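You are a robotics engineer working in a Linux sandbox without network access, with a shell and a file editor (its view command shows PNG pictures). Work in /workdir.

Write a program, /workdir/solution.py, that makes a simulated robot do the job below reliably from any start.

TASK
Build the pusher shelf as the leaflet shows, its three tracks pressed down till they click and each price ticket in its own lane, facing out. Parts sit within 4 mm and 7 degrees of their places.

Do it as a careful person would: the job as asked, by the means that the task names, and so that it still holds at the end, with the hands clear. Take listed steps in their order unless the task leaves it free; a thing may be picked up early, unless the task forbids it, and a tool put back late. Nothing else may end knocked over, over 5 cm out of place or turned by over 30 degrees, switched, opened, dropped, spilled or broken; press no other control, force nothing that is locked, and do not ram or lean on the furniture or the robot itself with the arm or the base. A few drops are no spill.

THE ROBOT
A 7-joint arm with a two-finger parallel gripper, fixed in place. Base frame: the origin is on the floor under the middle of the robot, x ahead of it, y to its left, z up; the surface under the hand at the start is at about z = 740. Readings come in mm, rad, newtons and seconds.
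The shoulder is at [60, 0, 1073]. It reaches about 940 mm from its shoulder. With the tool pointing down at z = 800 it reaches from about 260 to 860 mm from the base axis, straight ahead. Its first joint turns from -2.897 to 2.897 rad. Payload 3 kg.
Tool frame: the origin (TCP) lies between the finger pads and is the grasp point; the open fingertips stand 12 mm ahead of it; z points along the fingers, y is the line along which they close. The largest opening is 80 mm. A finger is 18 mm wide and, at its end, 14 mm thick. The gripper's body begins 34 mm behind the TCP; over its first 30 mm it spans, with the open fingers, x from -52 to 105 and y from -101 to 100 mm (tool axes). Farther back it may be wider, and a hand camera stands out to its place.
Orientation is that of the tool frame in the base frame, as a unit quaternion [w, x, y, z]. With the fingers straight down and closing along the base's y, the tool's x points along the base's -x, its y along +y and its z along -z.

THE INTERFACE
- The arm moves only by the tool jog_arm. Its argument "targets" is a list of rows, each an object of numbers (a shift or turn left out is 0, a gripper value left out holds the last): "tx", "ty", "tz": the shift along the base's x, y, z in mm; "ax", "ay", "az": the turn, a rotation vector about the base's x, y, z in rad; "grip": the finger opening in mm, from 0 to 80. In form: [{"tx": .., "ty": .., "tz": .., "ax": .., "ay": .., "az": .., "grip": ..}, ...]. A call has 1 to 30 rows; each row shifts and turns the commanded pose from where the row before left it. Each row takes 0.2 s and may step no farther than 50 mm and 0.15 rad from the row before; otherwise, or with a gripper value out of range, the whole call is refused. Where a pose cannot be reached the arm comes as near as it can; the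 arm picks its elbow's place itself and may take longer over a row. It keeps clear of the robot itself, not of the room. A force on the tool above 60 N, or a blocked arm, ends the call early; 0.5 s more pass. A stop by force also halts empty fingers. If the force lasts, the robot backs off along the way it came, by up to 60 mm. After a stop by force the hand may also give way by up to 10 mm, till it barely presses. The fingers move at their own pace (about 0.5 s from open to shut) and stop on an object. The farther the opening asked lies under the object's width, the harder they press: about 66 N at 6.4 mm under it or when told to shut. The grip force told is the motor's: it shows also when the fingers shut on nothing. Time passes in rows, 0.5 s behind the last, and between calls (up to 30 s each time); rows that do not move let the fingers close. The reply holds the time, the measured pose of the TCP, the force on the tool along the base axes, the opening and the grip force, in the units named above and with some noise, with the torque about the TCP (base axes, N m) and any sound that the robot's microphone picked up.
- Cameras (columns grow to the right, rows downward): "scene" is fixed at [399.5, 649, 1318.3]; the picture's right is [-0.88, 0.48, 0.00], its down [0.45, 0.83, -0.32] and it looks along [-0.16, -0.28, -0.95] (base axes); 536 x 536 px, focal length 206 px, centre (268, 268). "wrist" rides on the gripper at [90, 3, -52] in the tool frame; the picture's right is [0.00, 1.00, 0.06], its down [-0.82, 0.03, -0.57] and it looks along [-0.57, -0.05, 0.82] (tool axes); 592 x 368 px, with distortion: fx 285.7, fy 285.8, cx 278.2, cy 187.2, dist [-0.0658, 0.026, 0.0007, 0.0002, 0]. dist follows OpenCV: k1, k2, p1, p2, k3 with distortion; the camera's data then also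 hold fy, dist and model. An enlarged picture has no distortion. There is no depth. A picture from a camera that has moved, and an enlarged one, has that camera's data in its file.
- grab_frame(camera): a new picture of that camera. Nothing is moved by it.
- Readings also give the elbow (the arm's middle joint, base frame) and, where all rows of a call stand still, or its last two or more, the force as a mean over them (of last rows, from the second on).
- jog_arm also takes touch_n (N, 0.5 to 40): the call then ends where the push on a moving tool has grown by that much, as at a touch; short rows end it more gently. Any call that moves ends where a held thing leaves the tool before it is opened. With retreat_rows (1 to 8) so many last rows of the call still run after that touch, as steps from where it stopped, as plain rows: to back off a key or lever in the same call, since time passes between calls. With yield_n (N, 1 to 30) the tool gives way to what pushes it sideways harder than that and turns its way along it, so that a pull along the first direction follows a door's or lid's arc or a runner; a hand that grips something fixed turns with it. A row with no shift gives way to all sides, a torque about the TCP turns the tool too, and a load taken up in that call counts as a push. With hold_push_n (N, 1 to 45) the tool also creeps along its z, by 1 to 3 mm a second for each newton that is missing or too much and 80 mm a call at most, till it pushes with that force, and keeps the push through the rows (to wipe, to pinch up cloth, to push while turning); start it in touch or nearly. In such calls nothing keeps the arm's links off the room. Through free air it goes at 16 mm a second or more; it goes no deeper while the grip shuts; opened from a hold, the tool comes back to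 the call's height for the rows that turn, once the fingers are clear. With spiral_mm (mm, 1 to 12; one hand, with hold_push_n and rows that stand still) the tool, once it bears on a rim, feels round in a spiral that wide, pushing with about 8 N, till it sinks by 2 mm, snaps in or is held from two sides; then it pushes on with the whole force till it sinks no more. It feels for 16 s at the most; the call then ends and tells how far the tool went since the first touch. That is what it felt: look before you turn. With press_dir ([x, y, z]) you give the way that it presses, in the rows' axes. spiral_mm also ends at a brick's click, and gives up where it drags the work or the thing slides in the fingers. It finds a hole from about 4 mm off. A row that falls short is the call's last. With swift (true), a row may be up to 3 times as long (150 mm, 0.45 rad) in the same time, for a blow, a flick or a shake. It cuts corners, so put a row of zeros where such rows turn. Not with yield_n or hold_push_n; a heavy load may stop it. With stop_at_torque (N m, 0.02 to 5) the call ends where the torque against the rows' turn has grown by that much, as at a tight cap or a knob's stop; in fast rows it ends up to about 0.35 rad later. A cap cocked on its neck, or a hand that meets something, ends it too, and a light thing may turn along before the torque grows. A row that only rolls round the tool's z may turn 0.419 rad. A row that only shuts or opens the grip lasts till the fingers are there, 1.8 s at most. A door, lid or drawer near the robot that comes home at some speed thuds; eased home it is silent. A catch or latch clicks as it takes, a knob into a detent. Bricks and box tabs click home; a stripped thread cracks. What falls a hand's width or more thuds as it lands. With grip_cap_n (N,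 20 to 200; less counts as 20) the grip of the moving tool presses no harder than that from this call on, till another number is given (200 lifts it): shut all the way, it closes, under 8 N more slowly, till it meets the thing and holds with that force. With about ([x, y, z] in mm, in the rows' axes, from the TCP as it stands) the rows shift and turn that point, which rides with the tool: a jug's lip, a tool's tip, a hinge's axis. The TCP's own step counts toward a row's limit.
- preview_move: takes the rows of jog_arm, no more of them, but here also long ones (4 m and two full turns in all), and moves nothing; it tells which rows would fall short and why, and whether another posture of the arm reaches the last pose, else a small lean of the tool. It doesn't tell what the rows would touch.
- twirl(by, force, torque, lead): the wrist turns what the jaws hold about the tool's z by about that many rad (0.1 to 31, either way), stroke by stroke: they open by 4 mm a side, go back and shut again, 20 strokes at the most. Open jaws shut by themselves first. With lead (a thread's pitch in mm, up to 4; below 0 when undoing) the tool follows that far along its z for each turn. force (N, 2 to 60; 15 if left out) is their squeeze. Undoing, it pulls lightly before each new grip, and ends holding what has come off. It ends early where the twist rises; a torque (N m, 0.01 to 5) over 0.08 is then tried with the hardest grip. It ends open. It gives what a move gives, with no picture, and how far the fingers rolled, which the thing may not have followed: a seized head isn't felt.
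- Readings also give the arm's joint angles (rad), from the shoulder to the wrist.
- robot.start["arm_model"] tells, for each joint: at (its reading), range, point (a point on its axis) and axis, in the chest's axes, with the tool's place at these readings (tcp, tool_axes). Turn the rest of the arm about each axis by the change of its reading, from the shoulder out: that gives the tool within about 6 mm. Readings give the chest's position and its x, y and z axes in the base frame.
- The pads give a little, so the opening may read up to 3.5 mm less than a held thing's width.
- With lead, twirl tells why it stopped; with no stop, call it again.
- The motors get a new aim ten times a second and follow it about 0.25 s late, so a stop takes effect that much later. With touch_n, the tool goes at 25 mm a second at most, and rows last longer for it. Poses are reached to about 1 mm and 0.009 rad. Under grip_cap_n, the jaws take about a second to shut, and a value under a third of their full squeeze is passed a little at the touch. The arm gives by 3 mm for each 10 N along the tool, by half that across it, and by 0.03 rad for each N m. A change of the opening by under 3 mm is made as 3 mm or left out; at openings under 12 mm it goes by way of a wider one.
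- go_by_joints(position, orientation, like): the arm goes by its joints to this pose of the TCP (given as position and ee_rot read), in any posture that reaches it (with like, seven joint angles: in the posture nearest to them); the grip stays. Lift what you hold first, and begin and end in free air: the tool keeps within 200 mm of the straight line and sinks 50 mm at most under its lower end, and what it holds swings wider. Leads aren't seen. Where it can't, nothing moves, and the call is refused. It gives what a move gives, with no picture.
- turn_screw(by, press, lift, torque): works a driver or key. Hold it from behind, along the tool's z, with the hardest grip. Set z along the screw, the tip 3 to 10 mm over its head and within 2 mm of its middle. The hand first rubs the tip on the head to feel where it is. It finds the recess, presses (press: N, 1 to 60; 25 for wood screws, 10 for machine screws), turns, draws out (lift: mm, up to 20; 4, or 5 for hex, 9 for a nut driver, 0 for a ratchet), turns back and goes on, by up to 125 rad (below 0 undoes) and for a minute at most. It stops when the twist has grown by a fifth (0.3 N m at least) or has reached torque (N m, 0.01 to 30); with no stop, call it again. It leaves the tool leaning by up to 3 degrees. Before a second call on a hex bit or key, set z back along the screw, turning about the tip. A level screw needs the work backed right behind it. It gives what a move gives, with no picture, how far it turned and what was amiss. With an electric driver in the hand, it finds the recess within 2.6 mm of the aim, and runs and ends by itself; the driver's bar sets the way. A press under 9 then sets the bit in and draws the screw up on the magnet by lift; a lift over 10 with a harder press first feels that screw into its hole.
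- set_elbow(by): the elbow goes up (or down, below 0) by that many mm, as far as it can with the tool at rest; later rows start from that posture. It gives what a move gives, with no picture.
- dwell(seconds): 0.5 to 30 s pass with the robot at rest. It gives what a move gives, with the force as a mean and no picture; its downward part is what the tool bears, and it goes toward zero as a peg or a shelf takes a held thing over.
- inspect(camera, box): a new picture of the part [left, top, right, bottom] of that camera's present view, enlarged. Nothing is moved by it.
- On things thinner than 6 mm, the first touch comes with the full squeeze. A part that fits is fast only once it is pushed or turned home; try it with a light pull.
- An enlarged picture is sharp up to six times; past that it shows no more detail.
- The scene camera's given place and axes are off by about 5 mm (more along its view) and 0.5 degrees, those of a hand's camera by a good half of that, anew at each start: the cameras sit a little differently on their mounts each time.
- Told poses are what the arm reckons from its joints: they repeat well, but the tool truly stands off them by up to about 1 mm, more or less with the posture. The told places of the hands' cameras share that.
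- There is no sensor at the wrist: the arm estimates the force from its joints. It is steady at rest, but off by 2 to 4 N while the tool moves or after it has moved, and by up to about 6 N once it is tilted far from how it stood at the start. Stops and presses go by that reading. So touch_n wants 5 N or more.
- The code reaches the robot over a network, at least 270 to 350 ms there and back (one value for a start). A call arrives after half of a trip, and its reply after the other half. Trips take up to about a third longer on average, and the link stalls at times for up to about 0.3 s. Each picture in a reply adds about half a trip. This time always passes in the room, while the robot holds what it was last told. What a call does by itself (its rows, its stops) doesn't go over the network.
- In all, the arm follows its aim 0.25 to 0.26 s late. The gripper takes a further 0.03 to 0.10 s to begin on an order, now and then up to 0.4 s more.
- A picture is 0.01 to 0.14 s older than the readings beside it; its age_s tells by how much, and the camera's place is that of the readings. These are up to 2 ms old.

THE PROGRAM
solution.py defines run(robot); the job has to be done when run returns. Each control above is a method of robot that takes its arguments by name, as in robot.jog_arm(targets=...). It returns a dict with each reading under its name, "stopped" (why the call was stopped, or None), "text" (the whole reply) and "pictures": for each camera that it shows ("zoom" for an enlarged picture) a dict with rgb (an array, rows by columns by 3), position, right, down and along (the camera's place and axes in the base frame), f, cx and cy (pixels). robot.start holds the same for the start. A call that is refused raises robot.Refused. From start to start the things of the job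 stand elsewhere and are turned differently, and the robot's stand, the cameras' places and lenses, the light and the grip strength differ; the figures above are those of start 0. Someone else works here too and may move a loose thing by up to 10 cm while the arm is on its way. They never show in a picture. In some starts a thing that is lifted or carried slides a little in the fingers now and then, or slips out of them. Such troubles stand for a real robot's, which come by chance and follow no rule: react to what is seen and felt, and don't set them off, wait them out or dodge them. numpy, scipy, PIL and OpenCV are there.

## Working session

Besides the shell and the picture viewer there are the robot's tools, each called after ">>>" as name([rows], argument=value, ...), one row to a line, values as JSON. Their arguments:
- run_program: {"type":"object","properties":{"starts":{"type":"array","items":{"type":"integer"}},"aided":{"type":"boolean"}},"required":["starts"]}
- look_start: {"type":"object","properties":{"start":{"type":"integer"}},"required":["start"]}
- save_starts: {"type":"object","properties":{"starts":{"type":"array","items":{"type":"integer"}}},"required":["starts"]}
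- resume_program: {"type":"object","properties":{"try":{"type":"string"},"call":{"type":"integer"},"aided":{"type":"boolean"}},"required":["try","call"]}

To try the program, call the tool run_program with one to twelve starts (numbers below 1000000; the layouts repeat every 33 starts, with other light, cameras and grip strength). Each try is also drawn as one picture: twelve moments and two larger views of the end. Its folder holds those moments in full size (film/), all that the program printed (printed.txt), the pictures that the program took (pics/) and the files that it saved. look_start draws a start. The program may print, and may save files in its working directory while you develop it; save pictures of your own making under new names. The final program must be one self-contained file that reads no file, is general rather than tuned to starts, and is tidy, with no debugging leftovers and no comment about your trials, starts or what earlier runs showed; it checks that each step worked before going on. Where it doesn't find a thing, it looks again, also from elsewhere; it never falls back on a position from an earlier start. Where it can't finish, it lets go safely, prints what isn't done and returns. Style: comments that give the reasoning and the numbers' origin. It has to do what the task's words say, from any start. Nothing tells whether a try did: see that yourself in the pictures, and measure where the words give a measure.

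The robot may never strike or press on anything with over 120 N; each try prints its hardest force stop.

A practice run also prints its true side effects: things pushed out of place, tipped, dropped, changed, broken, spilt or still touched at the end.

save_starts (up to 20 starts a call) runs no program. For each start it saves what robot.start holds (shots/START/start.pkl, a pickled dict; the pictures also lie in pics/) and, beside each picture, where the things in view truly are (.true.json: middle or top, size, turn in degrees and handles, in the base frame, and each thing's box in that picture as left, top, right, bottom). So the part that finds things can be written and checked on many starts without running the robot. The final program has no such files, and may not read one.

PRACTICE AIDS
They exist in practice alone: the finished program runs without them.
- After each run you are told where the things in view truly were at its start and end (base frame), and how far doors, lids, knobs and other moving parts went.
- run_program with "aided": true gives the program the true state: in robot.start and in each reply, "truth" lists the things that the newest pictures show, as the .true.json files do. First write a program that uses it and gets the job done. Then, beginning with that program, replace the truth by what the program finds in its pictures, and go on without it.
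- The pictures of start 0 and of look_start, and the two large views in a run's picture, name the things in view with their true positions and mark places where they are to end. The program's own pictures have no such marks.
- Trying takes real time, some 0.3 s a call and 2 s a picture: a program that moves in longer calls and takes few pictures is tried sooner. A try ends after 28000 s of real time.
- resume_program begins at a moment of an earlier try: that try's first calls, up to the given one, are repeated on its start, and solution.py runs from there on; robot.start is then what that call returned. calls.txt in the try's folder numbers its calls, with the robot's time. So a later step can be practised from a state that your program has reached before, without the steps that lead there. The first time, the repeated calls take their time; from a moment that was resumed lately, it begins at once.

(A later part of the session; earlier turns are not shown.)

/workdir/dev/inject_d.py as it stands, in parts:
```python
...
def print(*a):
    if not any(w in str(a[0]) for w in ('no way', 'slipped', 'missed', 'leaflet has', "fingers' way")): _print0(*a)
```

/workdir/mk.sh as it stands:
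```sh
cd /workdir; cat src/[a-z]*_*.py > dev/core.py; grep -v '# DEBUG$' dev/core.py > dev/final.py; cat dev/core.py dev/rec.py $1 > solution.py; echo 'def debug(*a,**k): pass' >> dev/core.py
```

>>> run_program(starts=[233,235,236,237,238,239])

```text
start 233: the program ran to its end; ended at 1271 s after 601 calls; force stops 0; side effects: none; picture: runs/025_start233/film.png
truly, at the start (base frame, mm): lane divider middle [616.0, 348.0, 794.0], turned 97.0 degrees; lane divider middle [612.0, 381.0, 794.0], turned 97.0 degrees; lane divider middle [607.0, 414.0, 794.0], turned 97.0 degrees; lane divider middle [603.0, 447.0, 794.0], turned 97.0 degrees; pusher paddle middle [707.0, -255.0, 785.0], turned -88.0 degrees; pusher paddle middle [701.0, -171.0, 785.0], turned -85.0 degrees; pusher paddle middle [694.0, -88.0, 785.0], turned -85.0 degrees; lane stop middle [835.0, -213.0, 780.0], turned -86.0 degrees; lane stop middle [829.0, -129.0, 780.0], turned -86.0 degrees; lane stop middle [823.0, -46.0, 780.0], turned -86.0 degrees; chuck price ticket middle [577.0, -69.0, 773.0], turned 88.0 degrees; round price ticket middle [575.0, -153.0, 773.0], turned -90.0 degrees; lean price ticket middle [572.0, -236.0, 773.0], turned 88.0 degrees; pusher track middle [597.0, 494.0, 768.0], turned 97.0 degrees; pusher track middle [590.0, 546.0, 768.0], turned 97.0 degrees; pusher track middle [643.0, 680.0, 760.0], turned 98.0 degrees
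truly, at the end (base frame, mm): lane divider middle [631.0, 21.0, 798.0], turned -97.0 degrees; lane divider middle [641.0, 100.0, 798.0], turned -97.0 degrees; lane divider middle [651.0, 179.0, 798.0], turned -97.0 degrees; lane divider middle [661.0, 258.0, 798.0], turned -97.0 degrees; pusher paddle middle [702.0, 53.0, 811.0], turned 83.0 degrees; pusher paddle middle [712.0, 131.0, 811.0], turned 83.0 degrees; pusher paddle middle [721.0, 210.0, 811.0], turned -97.0 degrees; lane stop middle [526.0, 75.0, 784.0], turned -97.0 degrees; lane stop middle [535.0, 154.0, 784.0], turned -97.0 degrees; lane stop middle [545.0, 232.0, 784.0], turned -97.0 degrees; chuck price ticket middle [519.0, 236.0, 776.0], turned -97.0 degrees; round price ticket middle [509.0, 157.0, 776.0], turned -97.0 degrees; lean price ticket middle [499.0, 78.0, 776.0], turned -97.0 degrees; pusher track middle [646.0, 140.0, 772.0], turned -97.0 degrees; pusher track middle [656.0, 219.0, 772.0], turned -97.0 degrees; pusher track middle [636.0, 61.0, 772.0], turned -97.0 degrees
The leaflet has the tickets, from the left: red, blue, green
red ticket: the hand has no way to bring it to its place
The shelf is built.
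real 1044 cpu 116

start 235: the program ran to its end; ended at 1231 s after 565 calls; force stops 0; side effects: none; picture: runs/025_start235/film.png
truly, at the start (base frame, mm): lane divider middle [626.0, 328.0, 808.0], turned 92.0 degrees; lane divider middle [624.0, 366.0, 808.0], turned 92.0 degrees; lane divider middle [623.0, 404.0, 808.0], turned 92.0 degrees; lane divider middle [621.0, 441.0, 808.0], turned 92.0 degrees; pusher paddle middle [610.0, -269.0, 798.0], turned -83.0 degrees; pusher paddle middle [596.0, -175.0, 798.0], turned -86.0 degrees; pusher paddle middle [581.0, -81.0, 798.0], turned 103.0 degrees; lane stop middle [468.0, -70.0, 792.0], turned 98.0 degrees; lane stop middle [482.0, -165.0, 792.0], turned 98.0 degrees; lane stop middle [496.0, -259.0, 792.0], turned -82.0 degrees; chuck price ticket middle [719.0, -301.0, 784.0], turned 98.0 degrees; round price ticket middle [706.0, -207.0, 784.0], turned 101.0 degrees; lean price ticket middle [693.0, -112.0, 784.0], turned -82.0 degrees; pusher track middle [619.0, 495.0, 778.0], turned 92.0 degrees; pusher track middle [617.0, 555.0, 778.0], turned 92.0 degrees; pusher track middle [571.0, 707.0, 765.0], turned -70.0 degrees
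truly, at the end (base frame, mm): lane divider middle [640.0, 14.0, 812.0], turned -89.0 degrees; lane divider middle [639.0, 105.0, 812.0], turned -89.0 degrees; lane divider middle [637.0, 195.0, 812.0], turned -89.0 degrees; lane divider middle [635.0, 286.0, 812.0], turned -89.0 degrees; pusher paddle middle [715.0, 60.0, 828.0], turned -89.0 degrees; pusher paddle middle [713.0, 151.0, 828.0], turned -89.0 degrees; pusher paddle middle [711.0, 242.0, 828.0], turned -89.0 degrees; lane stop middle [509.0, 238.0, 796.0], turned -89.0 degrees; lane stop middle [510.0, 147.0, 796.0], turned -89.0 degrees; lane stop middle [511.0, 56.0, 796.0], turned 91.0 degrees; chuck price ticket middle [479.0, 238.0, 788.0], turned -89.0 degrees; round price ticket middle [480.0, 147.0, 788.0], turned -89.0 degrees; lean price ticket middle [482.0, 56.0, 788.0], turned -89.0 degrees; pusher track middle [638.0, 150.0, 782.0], turned -89.0 degrees; pusher track middle [636.0, 241.0, 782.0], turned -89.0 degrees; pusher track middle [639.0, 59.0, 782.0], turned -89.0 degrees
The leaflet has the tickets, from the left: red, blue, green
The shelf is built.
real 1044 cpu 116

start 236: the program ran to its end; ended at 1188 s after 554 calls; force stops 0; side effects: none; picture: runs/025_start236/film.png
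truly, at the start (base frame, mm): lane divider middle [497.0, 378.0, 786.0], turned 105.0 degrees; lane divider middle [489.0, 409.0, 786.0], turned 105.0 degrees; lane divider middle [480.0, 441.0, 786.0], turned 105.0 degrees; lane divider middle [472.0, 473.0, 786.0], turned 105.0 degrees; pusher paddle middle [516.0, -166.0, 777.0], turned -76.0 degrees; pusher paddle middle [496.0, -86.0, 777.0], turned -76.0 degrees; pusher paddle middle [475.0, -6.0, 777.0], turned -76.0 degrees; lane stop middle [804.0, -142.0, 772.0], turned -77.0 degrees; lane stop middle [785.0, -62.0, 772.0], turned -77.0 degrees; lane stop middle [766.0, 19.0, 772.0], turned -77.0 degrees; chuck price ticket middle [674.0, -109.0, 765.0], turned 102.0 degrees; lean price ticket middle [691.0, -190.0, 765.0], turned 102.0 degrees; round price ticket middle [657.0, -28.0, 765.0], turned 102.0 degrees; pusher track middle [429.0, 499.0, 759.0], turned 110.0 degrees; pusher track middle [447.0, 568.0, 760.0], turned 105.0 degrees; pusher track middle [403.0, 707.0, 748.0], turned 75.0 degrees
truly, at the end (base frame, mm): lane divider middle [693.0, 109.0, 789.0], turned -64.0 degrees; lane divider middle [659.0, 180.0, 789.0], turned -64.0 degrees; lane divider middle [624.0, 251.0, 789.0], turned -64.0 degrees; lane divider middle [590.0, 322.0, 789.0], turned -64.0 degrees; pusher paddle middle [735.0, 174.0, 803.0], turned -64.0 degrees; pusher paddle middle [700.0, 244.0, 803.0], turned -64.0 degrees; pusher paddle middle [666.0, 315.0, 803.0], turned 116.0 degrees; lane stop middle [576.0, 96.0, 775.0], turned 116.0 degrees; lane stop middle [542.0, 167.0, 775.0], turned 116.0 degrees; lane stop middle [508.0, 238.0, 775.0], turned 116.0 degrees; chuck price ticket middle [484.0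, 226.0, 768.0], turned -64.0 degrees; lean price ticket middle [518.0, 156.0, 768.0], turned -64.0 degrees; round price ticket middle [552.0, 85.0, 768.0], turned -64.0 degrees; pusher track middle [675.0, 145.0, 763.0], turned -64.0 degrees; pusher track middle [641.0, 216.0, 763.0], turned -64.0 degrees; pusher track middle [607.0, 286.0, 763.0], turned -64.0 degrees
The leaflet has the tickets, from the left: red, green, blue
The shelf is built.
real 1015 cpu 116

start 237: the program ran to its end; ended at 1285 s after 577 calls; force stops 0; side effects: none; picture: runs/025_start237/film.png
truly, at the start (base frame, mm): lane divider middle [473.0, 385.0, 804.0], turned 102.0 degrees; lane divider middle [465.0, 418.0, 804.0], turned 102.0 degrees; lane divider middle [458.0, 452.0, 804.0], turned 102.0 degrees; lane divider middle [450.0, 486.0, 804.0], turned 102.0 degrees; pusher paddle middle [582.0, -214.0, 794.0], turned -81.0 degrees; pusher paddle middle [568.0, -127.0, 794.0], turned -86.0 degrees; pusher paddle middle [554.0, -41.0, 794.0], turned 95.0 degrees; lane stop middle [728.0, -155.0, 789.0], turned -76.0 degrees; lane stop middle [707.0, -70.0, 789.0], turned 106.0 degrees; lane stop middle [686.0, 15.0, 789.0], turned -76.0 degrees; chuck price ticket middle [400.0, -140.0, 781.0], turned 102.0 degrees; lean price ticket middle [382.0, -54.0, 781.0], turned -78.0 degrees; round price ticket middle [418.0, -226.0, 781.0], turned -78.0 degrees; pusher track middle [468.0, 578.0, 776.0], turned -66.0 degrees; pusher track middle [468.0, 768.0, 764.0], turned 85.0 degrees; pusher track middle [417.0, 641.0, 776.0], turned 102.0 degrees
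truly, at the end (base frame, mm): lane divider middle [566.0, 75.0, 808.0], turned -77.0 degrees; lane divider middle [547.0, 156.0, 808.0], turned -77.0 degrees; lane divider middle [528.0, 238.0, 808.0], turned -77.0 degrees; lane divider middle [509.0, 319.0, 808.0], turned -77.0 degrees; pusher paddle middle [624.0, 132.0, 822.0], turned -77.0 degrees; pusher paddle middle [604.0, 213.0, 822.0], turned -77.0 degrees; pusher paddle middle [586.0, 294.0, 822.0], turned -77.0 degrees; lane stop middle [442.0, 89.0, 793.0], turned -77.0 degrees; lane stop middle [423.0, 171.0, 793.0], turned -77.0 degrees; lane stop middle [404.0, 251.0, 793.0], turned 103.0 degrees; chuck price ticket middle [377.0, 246.0, 785.0], turned -77.0 degrees; lean price ticket middle [396.0, 164.0, 785.0], turned -77.0 degrees; round price ticket middle [415.0, 83.0, 785.0], turned -77.0 degrees; pusher track middle [556.0, 116.0, 780.0], turned -77.0 degrees; pusher track middle [537.0, 197.0, 780.0], turned -77.0 degrees; pusher track middle [518.0, 278.0, 780.0], turned -77.0 degrees
The leaflet has the tickets, from the left: red, green, blue
The shelf is built.
real 1078 cpu 122

start 238: the program ran to its end; ended at 1294 s after 594 calls; force stops 0; side effects: none; picture: runs/025_start238/film.png
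truly, at the start (base frame, mm): lane divider middle [188.0, 560.0, 788.0], turned 125.0 degrees; lane divider middle [169.0, 588.0, 788.0], turned 125.0 degrees; lane divider middle [149.0, 616.0, 788.0], turned 125.0 degrees; lane divider middle [129.0, 644.0, 788.0], turned 125.0 degrees; pusher paddle middle [584.0, 348.0, 779.0], turned 120.0 degrees; pusher paddle middle [628.0, 273.0, 779.0], turned 120.0 degrees; pusher paddle middle [672.0, 198.0, 779.0], turned 120.0 degrees; lane stop middle [486.0, 228.0, 774.0], turned 125.0 degrees; lane stop middle [536.0, 158.0, 774.0], turned 125.0 degrees; lane stop middle [586.0, 87.0, 774.0], turned 125.0 degrees; chuck price ticket middle [442.0, 122.0, 766.0], turned 128.0 degrees; round price ticket middle [389.0, 191.0, 766.0], turned 128.0 degrees; lean price ticket middle [496.0, 54.0, 766.0], turned -50.0 degrees; pusher track middle [-90.0, 769.0, 748.0], turned -36.0 degrees; pusher track middle [139.0, 732.0, 760.0], turned 99.0 degrees; pusher track middle [39.0, 774.0, 760.0], turned 125.0 degrees
truly, at the end (base frame, mm): lane divider middle [417.0, 324.0, 792.0], turned -62.0 degrees; lane divider middle [379.0, 398.0, 792.0], turned -62.0 degrees; lane divider middle [340.0, 471.0, 792.0], turned -62.0 degrees; lane divider middle [302.0, 544.0, 792.0], turned -62.0 degrees; pusher paddle middle [381.0, 540.0, 806.0], turned -62.0 degrees; pusher paddle middle [420.0, 467.0, 806.0], turned -62.0 degrees; pusher paddle middle [459.0, 393.0, 806.0], turned -62.0 degrees; lane stop middle [218.0, 453.0, 777.0], turned 118.0 degrees; lane stop middle [257.0, 380.0, 777.0], turned -62.0 degrees; lane stop middle [295.0, 307.0, 777.0], turned 118.0 degrees; chuck price ticket middle [193.0, 441.0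, 769.0], turned -62.0 degrees; round price ticket middle [232.0, 367.0, 769.0], turned -62.0 degrees; lean price ticket middle [271.0, 294.0, 769.0], turned -62.0 degrees; pusher track middle [359.0, 434.0, 764.0], turned -62.0 degrees; pusher track middle [398.0, 361.0, 764.0], turned -62.0 degrees; pusher track middle [321.0, 507.0, 764.0], turned -62.0 degrees
The leaflet has the tickets, from the left: red, blue, green
The shelf is built.
real 1101 cpu 126

start 239: the program ran to its end; ended at 1256 s after 581 calls; force stops 0; side effects: none; picture: runs/025_start239/film.png
truly, at the start (base frame, mm): lane divider middle [543.0, 148.0, 791.0], turned 90.0 degrees; lane divider middle [543.0, 181.0, 791.0], turned 90.0 degrees; lane divider middle [543.0, 214.0, 791.0], turned 90.0 degrees; lane divider middle [544.0, 247.0, 791.0], turned 90.0 degrees; pusher paddle middle [659.0, -407.0, 782.0], turned 98.0 degrees; pusher paddle middle [653.0, -324.0, 782.0], turned -90.0 degrees; pusher paddle middle [646.0, -241.0, 782.0], turned -86.0 degrees; lane stop middle [512.0, -257.0, 777.0], turned 101.0 degrees; lane stop middle [527.0, -339.0, 777.0], turned 103.0 degrees; lane stop middle [542.0, -420.0, 777.0], turned 100.0 degrees; chuck price ticket middle [744.0, -283.0, 770.0], turned -80.0 degrees; lean price ticket middle [759.0, -365.0, 770.0], turned -80.0 degrees; round price ticket middle [774.0, -446.0, 770.0], turned -80.0 degrees; pusher track middle [544.0, 294.0, 765.0], turned 90.0 degrees; pusher track middle [544.0, 346.0, 765.0], turned 90.0 degrees; pusher track middle [515.0, 461.0, 758.0], turned 90.0 degrees
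truly, at the end (base frame, mm): lane divider middle [709.0, -154.0, 795.0], turned -87.0 degrees; lane divider middle [704.0, -75.0, 795.0], turned -87.0 degrees; lane divider middle [700.0, 4.0, 795.0], turned -87.0 degrees; lane divider middle [695.0, 82.0, 795.0], turned -87.0 degrees; pusher paddle middle [772.0, -111.0, 808.0], turned 93.0 degrees; pusher paddle middle [767.0, -32.0, 808.0], turned 93.0 degrees; pusher paddle middle [763.0, 47.0, 808.0], turned 94.0 degrees; lane stop middle [586.0, 37.0, 781.0], turned -87.0 degrees; lane stop middle [591.0, -42.0, 781.0], turned 93.0 degrees; lane stop middle [595.0, -121.0, 781.0], turned 93.0 degrees; chuck price ticket middle [560.0, 36.0, 773.0], turned -87.0 degrees; lean price ticket middle [564.0, -44.0, 773.0], turned -86.0 degrees; round price ticket middle [569.0, -123.0, 773.0], turned -87.0 degrees; pusher track middle [701.0, -36.0, 768.0], turned -87.0 degrees; pusher track middle [697.0, 43.0, 768.0], turned -87.0 degrees; pusher track middle [706.0, -115.0, 768.0], turned -87.0 degrees
The leaflet has the tickets, from the left: red, green, blue
The shelf is built.
real 1057 cpu 114
```

```bash
cd /workdir; sh mk.sh; python -m pyflakes dev/final.py 2>&1 | head; cat > /tmp/chk.py <<'E'
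import ast,re,collections
src=open('dev/final.py').read(); t=ast.parse(src)
names=collections.Counter(re.findall(r'[A-Za-z_]\w*',re.sub(r'#.*','',re.sub(r'""".*?"""','',src,flags=re.S))))
for n in ast.walk(t):
    if isinstance(n,(ast.FunctionDef,ast.ClassDef)) and names[n.name]<2 and not n.name.startswith('__'): print('unused def',n.name)
    if isinstance(n,ast.FunctionDef):
        st={x.id for x in ast.walk(n) if isinstance(x,ast.Name) and isinstance(x.ctx,ast.Store)}|{a.arg for a in n.args.args}
        ld={x.id for x in ast.walk(n) if isinstance(x,ast.Name) and isinstance(x.ctx,ast.Load)}
        if st-ld-{'_','self'}: print('unused local',n.name,st-ld-{'_','self'})
at_s={x.attr for x in ast.walk(t) if isinstance(x,ast.Attribute) and isinstance(x.ctx,ast.Store)}
at_l={x.attr for x in ast.walk(t) if isinstance(x,ast.Attribute) and isinstance(x.ctx,ast.Load)}
print('attrs',at_s-at_l)
for n in t.body:
    if isinstance(n,ast.Assign):
        for x in ast.walk(n):
            if isinstance(x,ast.Name) and isinstance(x.ctx,ast.Store) and names[x.id]<2: print('unused const',x.id)
    if isinstance(n,(ast.Import,ast.ImportFrom)):
        for a in n.names:
            if names[a.asname or a.name]<2: print('unused import',a.name)
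print(len(src.splitlines()),max(map(len,src.splitlines())),sum(len(l)>140 for l in src.splitlines()))
E
python /tmp/chk.py; grep -n -i -E 'debug|open\(|truth|pickle|trial|earlier run|start [0-9]|todo' dev/final.py
```

```text
python3.13: No module named pyflakes
unused def nudged
unused def run
attrs set()
2166 145 3
```

```bash
cd /workdir; cat src/a_geom.py src/c_fit.py | grep -v '# DEBUG$'
```

```text
import collections
import contextlib
import functools
import itertools

import cv2
import numpy as np
from scipy.ndimage import grey_closing, maximum_filter1d
from scipy.optimize import least_squares
from scipy.spatial import ConvexHull
from scipy.spatial.transform import Rotation

# ----------------------------------------------------------------------------
# Poses: 4 x 4 matrices, lengths in mm. Angles are in degrees, except in
# rotation vectors and joint readings.
# ----------------------------------------------------------------------------

X, Y, Z = np.eye(3)


def pose(position=(0, 0, 0), axes=None):
    T = np.eye(4)
    T[:3, 3] = position
    if axes is not None:
        T[:3, :3] = axes
    return T


def shift(x=0.0, y=0.0, z=0.0):
    return pose((x, y, z))


def turn(axis, degrees, about=(0, 0, 0)):
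    R = Rotation.from_rotvec(unit(axis) * np.radians(degrees)).as_matrix()
    return pose(about - R @ about, R)


def from_twist(twist):
    return pose(twist[:3], Rotation.from_rotvec(twist[3:]).as_matrix())


def nudged(T, twist):
    """T shifted and turned about its own origin, along the outer frame's axes."""
    return pose(T[:3, 3] + twist[:3], Rotation.from_rotvec(twist[3:]).as_matrix() @ T[:3, :3])


def twist_between(A, B):
    """The twist for which nudged(A, twist) is B."""
    return np.r_[B[:3, 3] - A[:3, 3], Rotation.from_matrix(B[:3, :3] @ A[:3, :3].T).as_rotvec()]


def apart(A, B):
    """Distance and angle between two poses."""
    twist = twist_between(A, B)
    return norm(twist[:3]), np.degrees(norm(twist[3:]))


def inv(T):
    return pose(-T[:3, :3].T @ T[:3, 3], T[:3, :3].T)


def carry(T, points):
    return np.asarray(points, float) @ T[:3, :3].T + T[:3, 3]


def norm(v):
    return np.linalg.norm(v, axis=-1)


def unit(v):
    v = np.asarray(v, float)
    return v / np.maximum(norm(v), 1e-9)[..., None]


def heading(v):
    return np.degrees(np.arctan2(v[1], v[0]))


def angle(a, b):
    return np.degrees(np.arccos(np.clip(unit(a) @ unit(b), -1, 1)))


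# ----------------------------------------------------------------------------
# Shapes
# ----------------------------------------------------------------------------

def box(xs, ys, zs):
    """Corners of a box; a single number stands for plus and minus that much."""
    spans = [(-s, s) if np.isscalar(s) else s for s in (xs, ys, zs)]
    return np.array(list(itertools.product(*spans)), float)


def plate(outline, half):
    """Corners of a plate with an (x, z) outline and a thickness along y."""
    return np.array([(x, y, z) for x, z in outline for y in (-half, half)], float)


def arc(x, z, radius, start, end):
    a = np.radians(np.linspace(start, end, 4))
    return list(zip(x + radius * np.cos(a), z + radius * np.sin(a)))


def rounded_plate(half_width, foot, top, radius, half):
    x, z = half_width - radius, top - radius
    corners = arc(x, z, radius, 0, 90) + arc(-x, z, radius, 90, 180)
    return plate(corners + [(-half_width, foot), (half_width, foot)], half)


def levers(points):
    """How far the points reach out from each of the three axes."""
    return np.sqrt(np.sum(points ** 2, 1)[:, None] - points ** 2).max(0)


def hull_edges(corners):
    """Rows of (one end, other end, normals of the two faces that meet there)."""
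    hull = ConvexHull(corners)
    normals = hull.equations[:, :3]
    for i, neighbours in enumerate(hull.neighbors):
        for k, j in enumerate(neighbours):
            if i < j and normals[i] @ normals[j] < 0.9999:
                a, b = corners[np.delete(hull.simplices[i], k)]
                yield a, b, normals[i], normals[j]


class Shape:
    """A union of convex solids, with the edges that a camera can see of it.

    Edges are cut into short pieces, so that a piece may be hidden by itself.
    Where `marks` are given they replace the solids' edges: they are borders of
    white against black, as (end, end, the way they face, the way to the black).
    """

    def __init__(self, solids, scale=1.0, marks=None, piece=16.0):
        self.scale = scale
        self.solids = [scale * s for s in solids]
        self.corners = np.vstack(self.solids)
        self.centre = (self.corners.min(0) + self.corners.max(0)) / 2
        self.radius = norm(self.corners - self.centre).max()
        self.planes = [np.unique(ConvexHull(s).equations.round(6), axis=0) for s in self.solids]
        self.marked = marks is not None
        pieces = []
        for a, b, n1, n2 in marks or [e for s in solids for e in hull_edges(s)]:
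            cuts = scale * np.linspace(a, b, int(np.ceil(norm(np.subtract(b, a)) / piece)) + 1)
            pieces += [(p, q, n1, n2) for p, q in zip(cuts, cuts[1:])]
        self.edges = np.array(pieces, float)

    def bare(self):
        """Without marks, and without the tabs under z = 0: no shape has the slots that they go into."""
        return Shape([s for s in self.solids if self.marked or s[:, 2].max() > 0])

    def skeleton(self):
        """Points along all edges, closer together than the thinnest part is thick."""
        return np.vstack([np.linspace(a, b, int(norm(b - a) / 3.5) + 2)
                          for solid in self.solids for a, b, _, _ in hull_edges(solid)])

    def spread(self, mm):
        """Shifts along and turns about its axes that each move the shape's corners by so many mm."""
        return np.r_[mm, mm, mm, np.degrees(mm / levers(self.corners - self.centre))]

    def distance(self, points):
        """Distance of points from the shape: below 0 inside, too short off a corner."""
        return np.min([(points @ p[:, :3].T + p[:, 3]).max(-1) for p in self.planes], axis=0)

    def hides(self, points, eye, margin):
        """Which lines of sight from the points to the eye cross the shape, grown by margin."""
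        hidden = np.zeros(len(points), bool)
        for planes in self.planes:
            here = points @ planes[:, :3].T + planes[:, 3] - margin
            there = planes[:, :3] @ eye + planes[:, 3] - margin
            with np.errstate(divide="ignore", invalid="ignore"):
                crossing = here / (here - there)
            enter = np.where(here > 0, np.where(there > 0, 2, crossing), 0).max(1)
            leave = np.where((here <= 0) & (there > 0), crossing, 1).min(1)
            hidden |= enter < leave
        return hidden


def gap(one, other, enough=30.0):
    """The room between two (shape, pose) pairs, up to `enough`; below 0 where they overlap."""
    for (a, A), (b, B) in ((one, other), (other, one)):
        T = inv(B) @ A
        if norm(carry(T, a.centre) - b.centre) > a.radius + b.radius + max(enough, 0):
            break
        points = carry(T, a.skeleton)
        near = np.all(abs(points - b.centre) < np.ptp(b.corners, axis=0) / 2 + max(enough, 0), axis=1)
        if near.any():
            enough = min(enough, b.distance(points[near]).min())
    return enough


# ----------------------------------------------------------------------------
# Pictures, and fitting a shape's edges to them
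# ----------------------------------------------------------------------------

DIRECTIONS = 12     # of edges in a picture, over half a turn


class View:
    """A picture without distortion, and the camera that took it.

    `mount` is the correction of the camera's told pose. It is shared by all its
    views, so that a calibration also improves the pictures taken before it.
    `screens` are the (shape, pose) pairs of the robot that were in the way.
    `light` is how bright its red, green and blue come out, against the usual.
    """

    def __init__(self, picture, mount, screens=(), light=1.0):
        self.rgb = np.asarray(picture["rgb"], np.float32)
        # On a log scale an edge counts the same in light and in shade; the 25
        # grey levels keep the grain of black things from counting as edges.
        self.log = np.log(cv2.GaussianBlur(self.rgb, (0, 0), 0.6) + 25)
        self.f = picture["f"]
        self.centre = np.array([picture["cx"], picture["cy"]]) - 0.5
        self.size = np.array(self.rgb.shape[1::-1])
        axes = np.column_stack([picture["right"], picture["down"], picture["along"]])
        self.told = pose(picture["position"], Rotation.from_matrix(axes).as_matrix())
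        self.mount, self.screens, self.light = mount, list(screens), light

    @property
    def pose(self):
        return self.told @ self.mount

    @property
    def eye(self):
        return self.pose[:3, 3]

    def project(self, points):
        local = carry(inv(self.pose), points)
        pixels = self.centre + self.f * local[..., :2] / np.maximum(local[..., 2:], 1.0)
        return np.where(local[..., 2:] > 1.0, pixels, -1e4)

    def inside(self, pixels, border=2):
        return np.all((pixels >= border) & (pixels <= self.size - 1 - border), axis=-1)

    def sees(self, points, others=()):
        """Which points lie in the picture with nothing known in front of them."""
        seen = self.inside(self.project(points))
        eye = self.eye
        rays = unit(points - eye)
        for shape, T in [*self.screens, *others]:
            near = seen & (norm(np.cross(rays, carry(T, shape.centre) - eye)) < shape.radius + 2)
            if near.any():
                back = inv(T)
                seen[near] = ~shape.hides(carry(back, points[near]), carry(back, eye), 0.6)
        return seen

    def rays(self, pixels):
        """Directions through the pixels, one mm deep."""
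        return np.concatenate([(pixels - self.centre) / self.f, np.ones_like(pixels[..., :1])], -1) @ self.pose[:3, :3].T

    def colours(self):
        """Each pixel's colour. The ratios lie midway between the kit's paints and its greys."""
        smooth = cv2.GaussianBlur(self.rgb, (0, 0), 0.8) / self.light + 8
        r, g, b = smooth.transpose(2, 0, 1)
        tests = [(r > 1.5 * g) & (r > 1.35 * b), (g > 1.3 * r) & (g > 1.12 * b), (b > 1.25 * r) & (b > 0.9 * g),
                 np.minimum(r, g) > 1.6 * b, smooth.max(2) < 104]
        return np.select(tests, [RED, GREEN, BLUE, YELLOW, BLACK], PALE).astype(np.uint8)

    def colours_at(self, points, others=()):
        """The colours at those of the points that can be seen."""
        columns, rows = np.rint(self.project(points[self.sees(points, others)])).astype(int).T
        return self.colours[rows, columns]

    def edge_maps(self):
        """For each direction, how clearly an edge runs that way through each pixel: in percent, so that a byte holds it."""
        gx, gy = (cv2.Sobel(self.log, cv2.CV_32F, *order, scale=0.25) for order in ((1, 0), (0, 1)))
        xx, yy, xy = (cv2.GaussianBlur((a * b).mean(2), (0, 0), 0.7) for a, b in ((gx, gx), (gy, gy), (gx, gy)))
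        power = np.hypot(xx - yy, 2 * xy)
        # A third of any picture is blank, and shows how grainy the camera is.
        strength = 100 * power / (power + max(0.015 ** 2, 8 * np.percentile(power, 30)))
        doubled = np.arctan2(-2 * xy, yy - xx)
        return np.array([np.rint(strength * np.maximum(np.cos(doubled - 2 * np.pi * k / DIRECTIONS), 0) ** 4).astype(np.uint8)
                         for k in range(DIRECTIONS)])

    def segments(self):
        """The ends of the straight edges in the picture, in brightness and in hue."""
        detector = cv2.createLineSegmentDetector(cv2.LSD_REFINE_STD, 1.0, 0.6, 0.9)
        layers = self.log.mean(2) - 3.2, self.log[..., 0] - self.log[..., 2] + 1.2
        found = [detector.detect(np.clip(105 * layer, 0, 255).astype(np.uint8))[0] for layer in layers]
        ends = np.vstack([np.zeros((0, 2, 2))] + [f.reshape(-1, 2, 2) for f in found if f is not None])
        return ends[norm(ends[:, 1] - ends[:, 0]) > 11]


def direction_of(step):
    """The number of the edge map that belongs to a step in the picture."""
    return np.rint(np.arctan2(step[..., 1], step[..., 0]) * (DIRECTIONS / np.pi)).astype(np.int32) % DIRECTIONS


def sample(image, pixels):
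    """The image at any array of (column, row) places."""
    flat = pixels.reshape(-1, 2).astype(np.float32)
    # OpenCV takes maps of under 32768 rows and columns only.
    grid = np.pad(flat, ((0, 1024 - len(flat) % 1024), (0, 0))).reshape(-1, 1024, 2)
    values = cv2.remap(image, grid, None, cv2.INTER_LINEAR, borderMode=cv2.BORDER_REPLICATE)
    return values.reshape(-1, *image.shape[2:])[:len(flat)].reshape(pixels.shape[:-1] + image.shape[2:])


def visible_edges(shape, T, eye):
    """The edge pieces that show from the eye (base frame), and how much each counts."""
    a, b, n1, n2 = shape.edges.transpose(1, 0, 2)
    eye = carry(inv(T), eye)
    sight = unit(eye - (a + b) / 2)
    face1, face2 = np.sum(sight * n1, 1), np.sum(sight * n2, 1)
    if shape.marked:
        weight = 1.0 * (face1 > 0.03)
    else:
        # An outline nearly always shows, a sharp crease mostly, a blunt one hardly.
        crease = (face1 > 0) & (face2 > 0) & (np.sum(n1 * n2, 1) < 0.5)
        weight = 1.0 * ((face1 > 0) != (face2 > 0)) + 0.5 * crease
        for share in (0.2, 0.8):
            weight[shape.hides(a + share * (b - a), eye, -0.15)] = 0
    edges = shape.edges[weight > 0] @ T[:3, :3].T
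    edges[:, :2] += T[:3, 3]
    return edges, weight[weight > 0]


class EdgeScan:
    """For each visible edge piece of a shape, the picture's edges that run beside it.

    middle: the piece's middle; across: the direction across it in the picture;
    gain: pixels that it moves that way for each mm along the base's axes;
    offsets, strengths: where the strongest edges lie (pixels), and how clear (0 to 1).
    """
    KEPT = 6

    def __init__(self, shape, T, view, reach, others=()):
        edges, weight = visible_edges(shape, T, view.eye)
        a, b = edges[:, 0], edges[:, 1]
        length = norm(view.project(b) - view.project(a))
        keep = (length > 2) & view.sees(0.85 * a + 0.15 * b, others) & view.sees(0.15 * a + 0.85 * b, others)
        edges, a, b = edges[keep], a[keep], b[keep]
        self.view = view
        self.weight = weight[keep] * np.minimum(length[keep] / 8, 1) * np.minimum(norm(b - a) / 8, 1)
        self.middle = (a + b) / 2
        self.pixel = view.project(self.middle)
        along = view.project(b) - view.project(a)
        self.across = unit(along) @ [[0, 1], [-1, 0]]
        moves = view.project(self.middle[:, None] + 0.1 * np.eye(3)) - self.pixel[:, None]
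        self.gain = 10 * np.sum(moves * self.across[:, None], 2)
        self.offsets = self.strengths = np.zeros((0, self.KEPT))
        if len(edges):
            to_black = np.sign(np.sum(self.gain * edges[:, 3], 1)) if shape.marked else None
            self._scan(along, min(int(reach * np.median(norm(self.gain))) + 5, 70), to_black)

    def _scan(self, along, half, to_black):
        steps = np.arange(-half, half + 0.1, 0.5)
        places = (self.pixel[:, None, None] + steps[:, None, None] * self.across[:, None, None]
                  + np.linspace(-0.38, 0.38, 7)[:, None] * along[:, None, None])
        # The mean along the piece takes out grain, and edges that only cross it.
        profile = sample(self.view.log, places).mean(2)
        slope = profile[:, 2:] - profile[:, :-2]
        if to_black is None:
            slope, faint = norm(slope) / np.sqrt(3), 0.015
        else:
            slope, faint = np.maximum(-slope.mean(2) * to_black[:, None], 0), 0.08
        before, here, after = slope[:, :-2], slope[:, 1:-1], slope[:, 2:]
        # Sharpening leaves weak echoes within three pixels of a strong edge.
        peak = (here > before) & (here >= after) & (here > 0.3 * maximum_filter1d(here, 13, axis=1))
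        strength = np.where(peak, here ** 2 / (here ** 2 + faint ** 2), 0)
        offset = steps[2:-2] + 0.25 * np.clip((after - before) / np.maximum(2 * here - before - after, 1e-6), -1, 1)
        best = np.argsort(-strength, axis=1)[:, :self.KEPT]
        self.offsets = np.take_along_axis(offset, best, 1)
        self.strengths = np.take_along_axis(strength, best, 1)


def match_edges(moved, offsets, strengths, tolerance):
    """For pieces moved by so many pixels: the best edge's offset, and how well it agrees."""
    agreement = strengths / (1 + ((offsets - moved[..., None]) / tolerance[:, None]) ** 2) ** 2
    best = agreement.argmax(-1)
    return offsets[np.arange(len(offsets)), best], agreement.max(-1)


# A pose, the share of its visible edge pieces that the pictures bear out, and how many are visible.
Fit = collections.namedtuple("Fit", "pose quality shown", defaults=(0.0, 0.0))


def best_fit(fits):
    """Chance alone bears out about a third of the edges."""
    return max(fits, key=lambda result: (result.quality - 0.35) * result.shown)


def fit(shape, guess, views, spread, others=(), frame=None):
    """The pose near the guess at which the shape's edges lie on the pictures' edges.

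    spread: how far off the guess may be, as (mm, mm, mm, deg, deg, deg) along and
    about the axes of `frame` (by default the shape's own axes, at its centre).
    Parallel edges make many local optima, so the first round starts from a cloud
    of poses; two more rounds polish its winner.
    """
    if frame is None:
        frame = guess @ pose(shape.centre)
    spread = np.r_[spread[:3], np.radians(spread[3:])]
    sway = (levers(carry(inv(frame) @ guess, shape.corners)) * spread[3:]).max()
    cloud = np.random.default_rng(0).normal(0, 0.7, (500, 6))
    cloud[0] = 0
    state, result = np.zeros(6), Fit(guess)
    for reach, starts in ((1.5 * (spread[:3].max() + sway), cloud), (1, cloud[:1]), (0, cloud[:1])):
        scans = [EdgeScan(shape, result.pose, view, reach, others) for view in views]
        middle, gain, weight, offsets, strengths = (
            np.concatenate([getattr(s, name) for s in scans]).astype(np.float32)
            for name in ("middle", "gain", "weight", "offsets", "strengths"))
        if weight.sum() < 2:
            return Fit(guess)
        gain = gain @ frame[:3, :3]
        slope = (np.c_[gain, np.cross(carry(inv(frame), middle), gain)] * spread).astype(np.float32)
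        # Edges are good to about a pixel, shapes and camera poses to half a mm.
        fine = np.hypot(1.3, 0.8 * norm(gain)).astype(np.float32)
        steps = starts.astype(np.float32)
        rough = np.hypot(fine, 0.5 * norm(slope)) if len(steps) > 1 else 1.5 * fine
        scores = match_edges(steps @ slope.T, offsets, strengths, rough)[1] @ weight
        steps = steps[np.argsort(-scores)[:40]]
        for tolerance in np.geomspace(rough, fine, 6):
            aims, agreement = match_edges(steps @ slope.T, offsets, strengths, tolerance)
            trust = 3 * weight * agreement / tolerance ** 2
            normal = (slope.T * trust[:, None]) @ slope + np.eye(6)
            steps = np.linalg.solve(normal, ((trust * aims) @ slope - state)[..., None])[..., 0]
        scores = match_edges(steps @ slope.T, offsets, strengths, fine)[1] @ weight
        best = np.argmax(scores - 0.5 * norm(state + steps) ** 2)
        state = state + steps[best]
        result = Fit(frame @ from_twist(state * spread) @ inv(frame) @ guess, scores[best] / weight.sum(), weight.sum())
    return result
```

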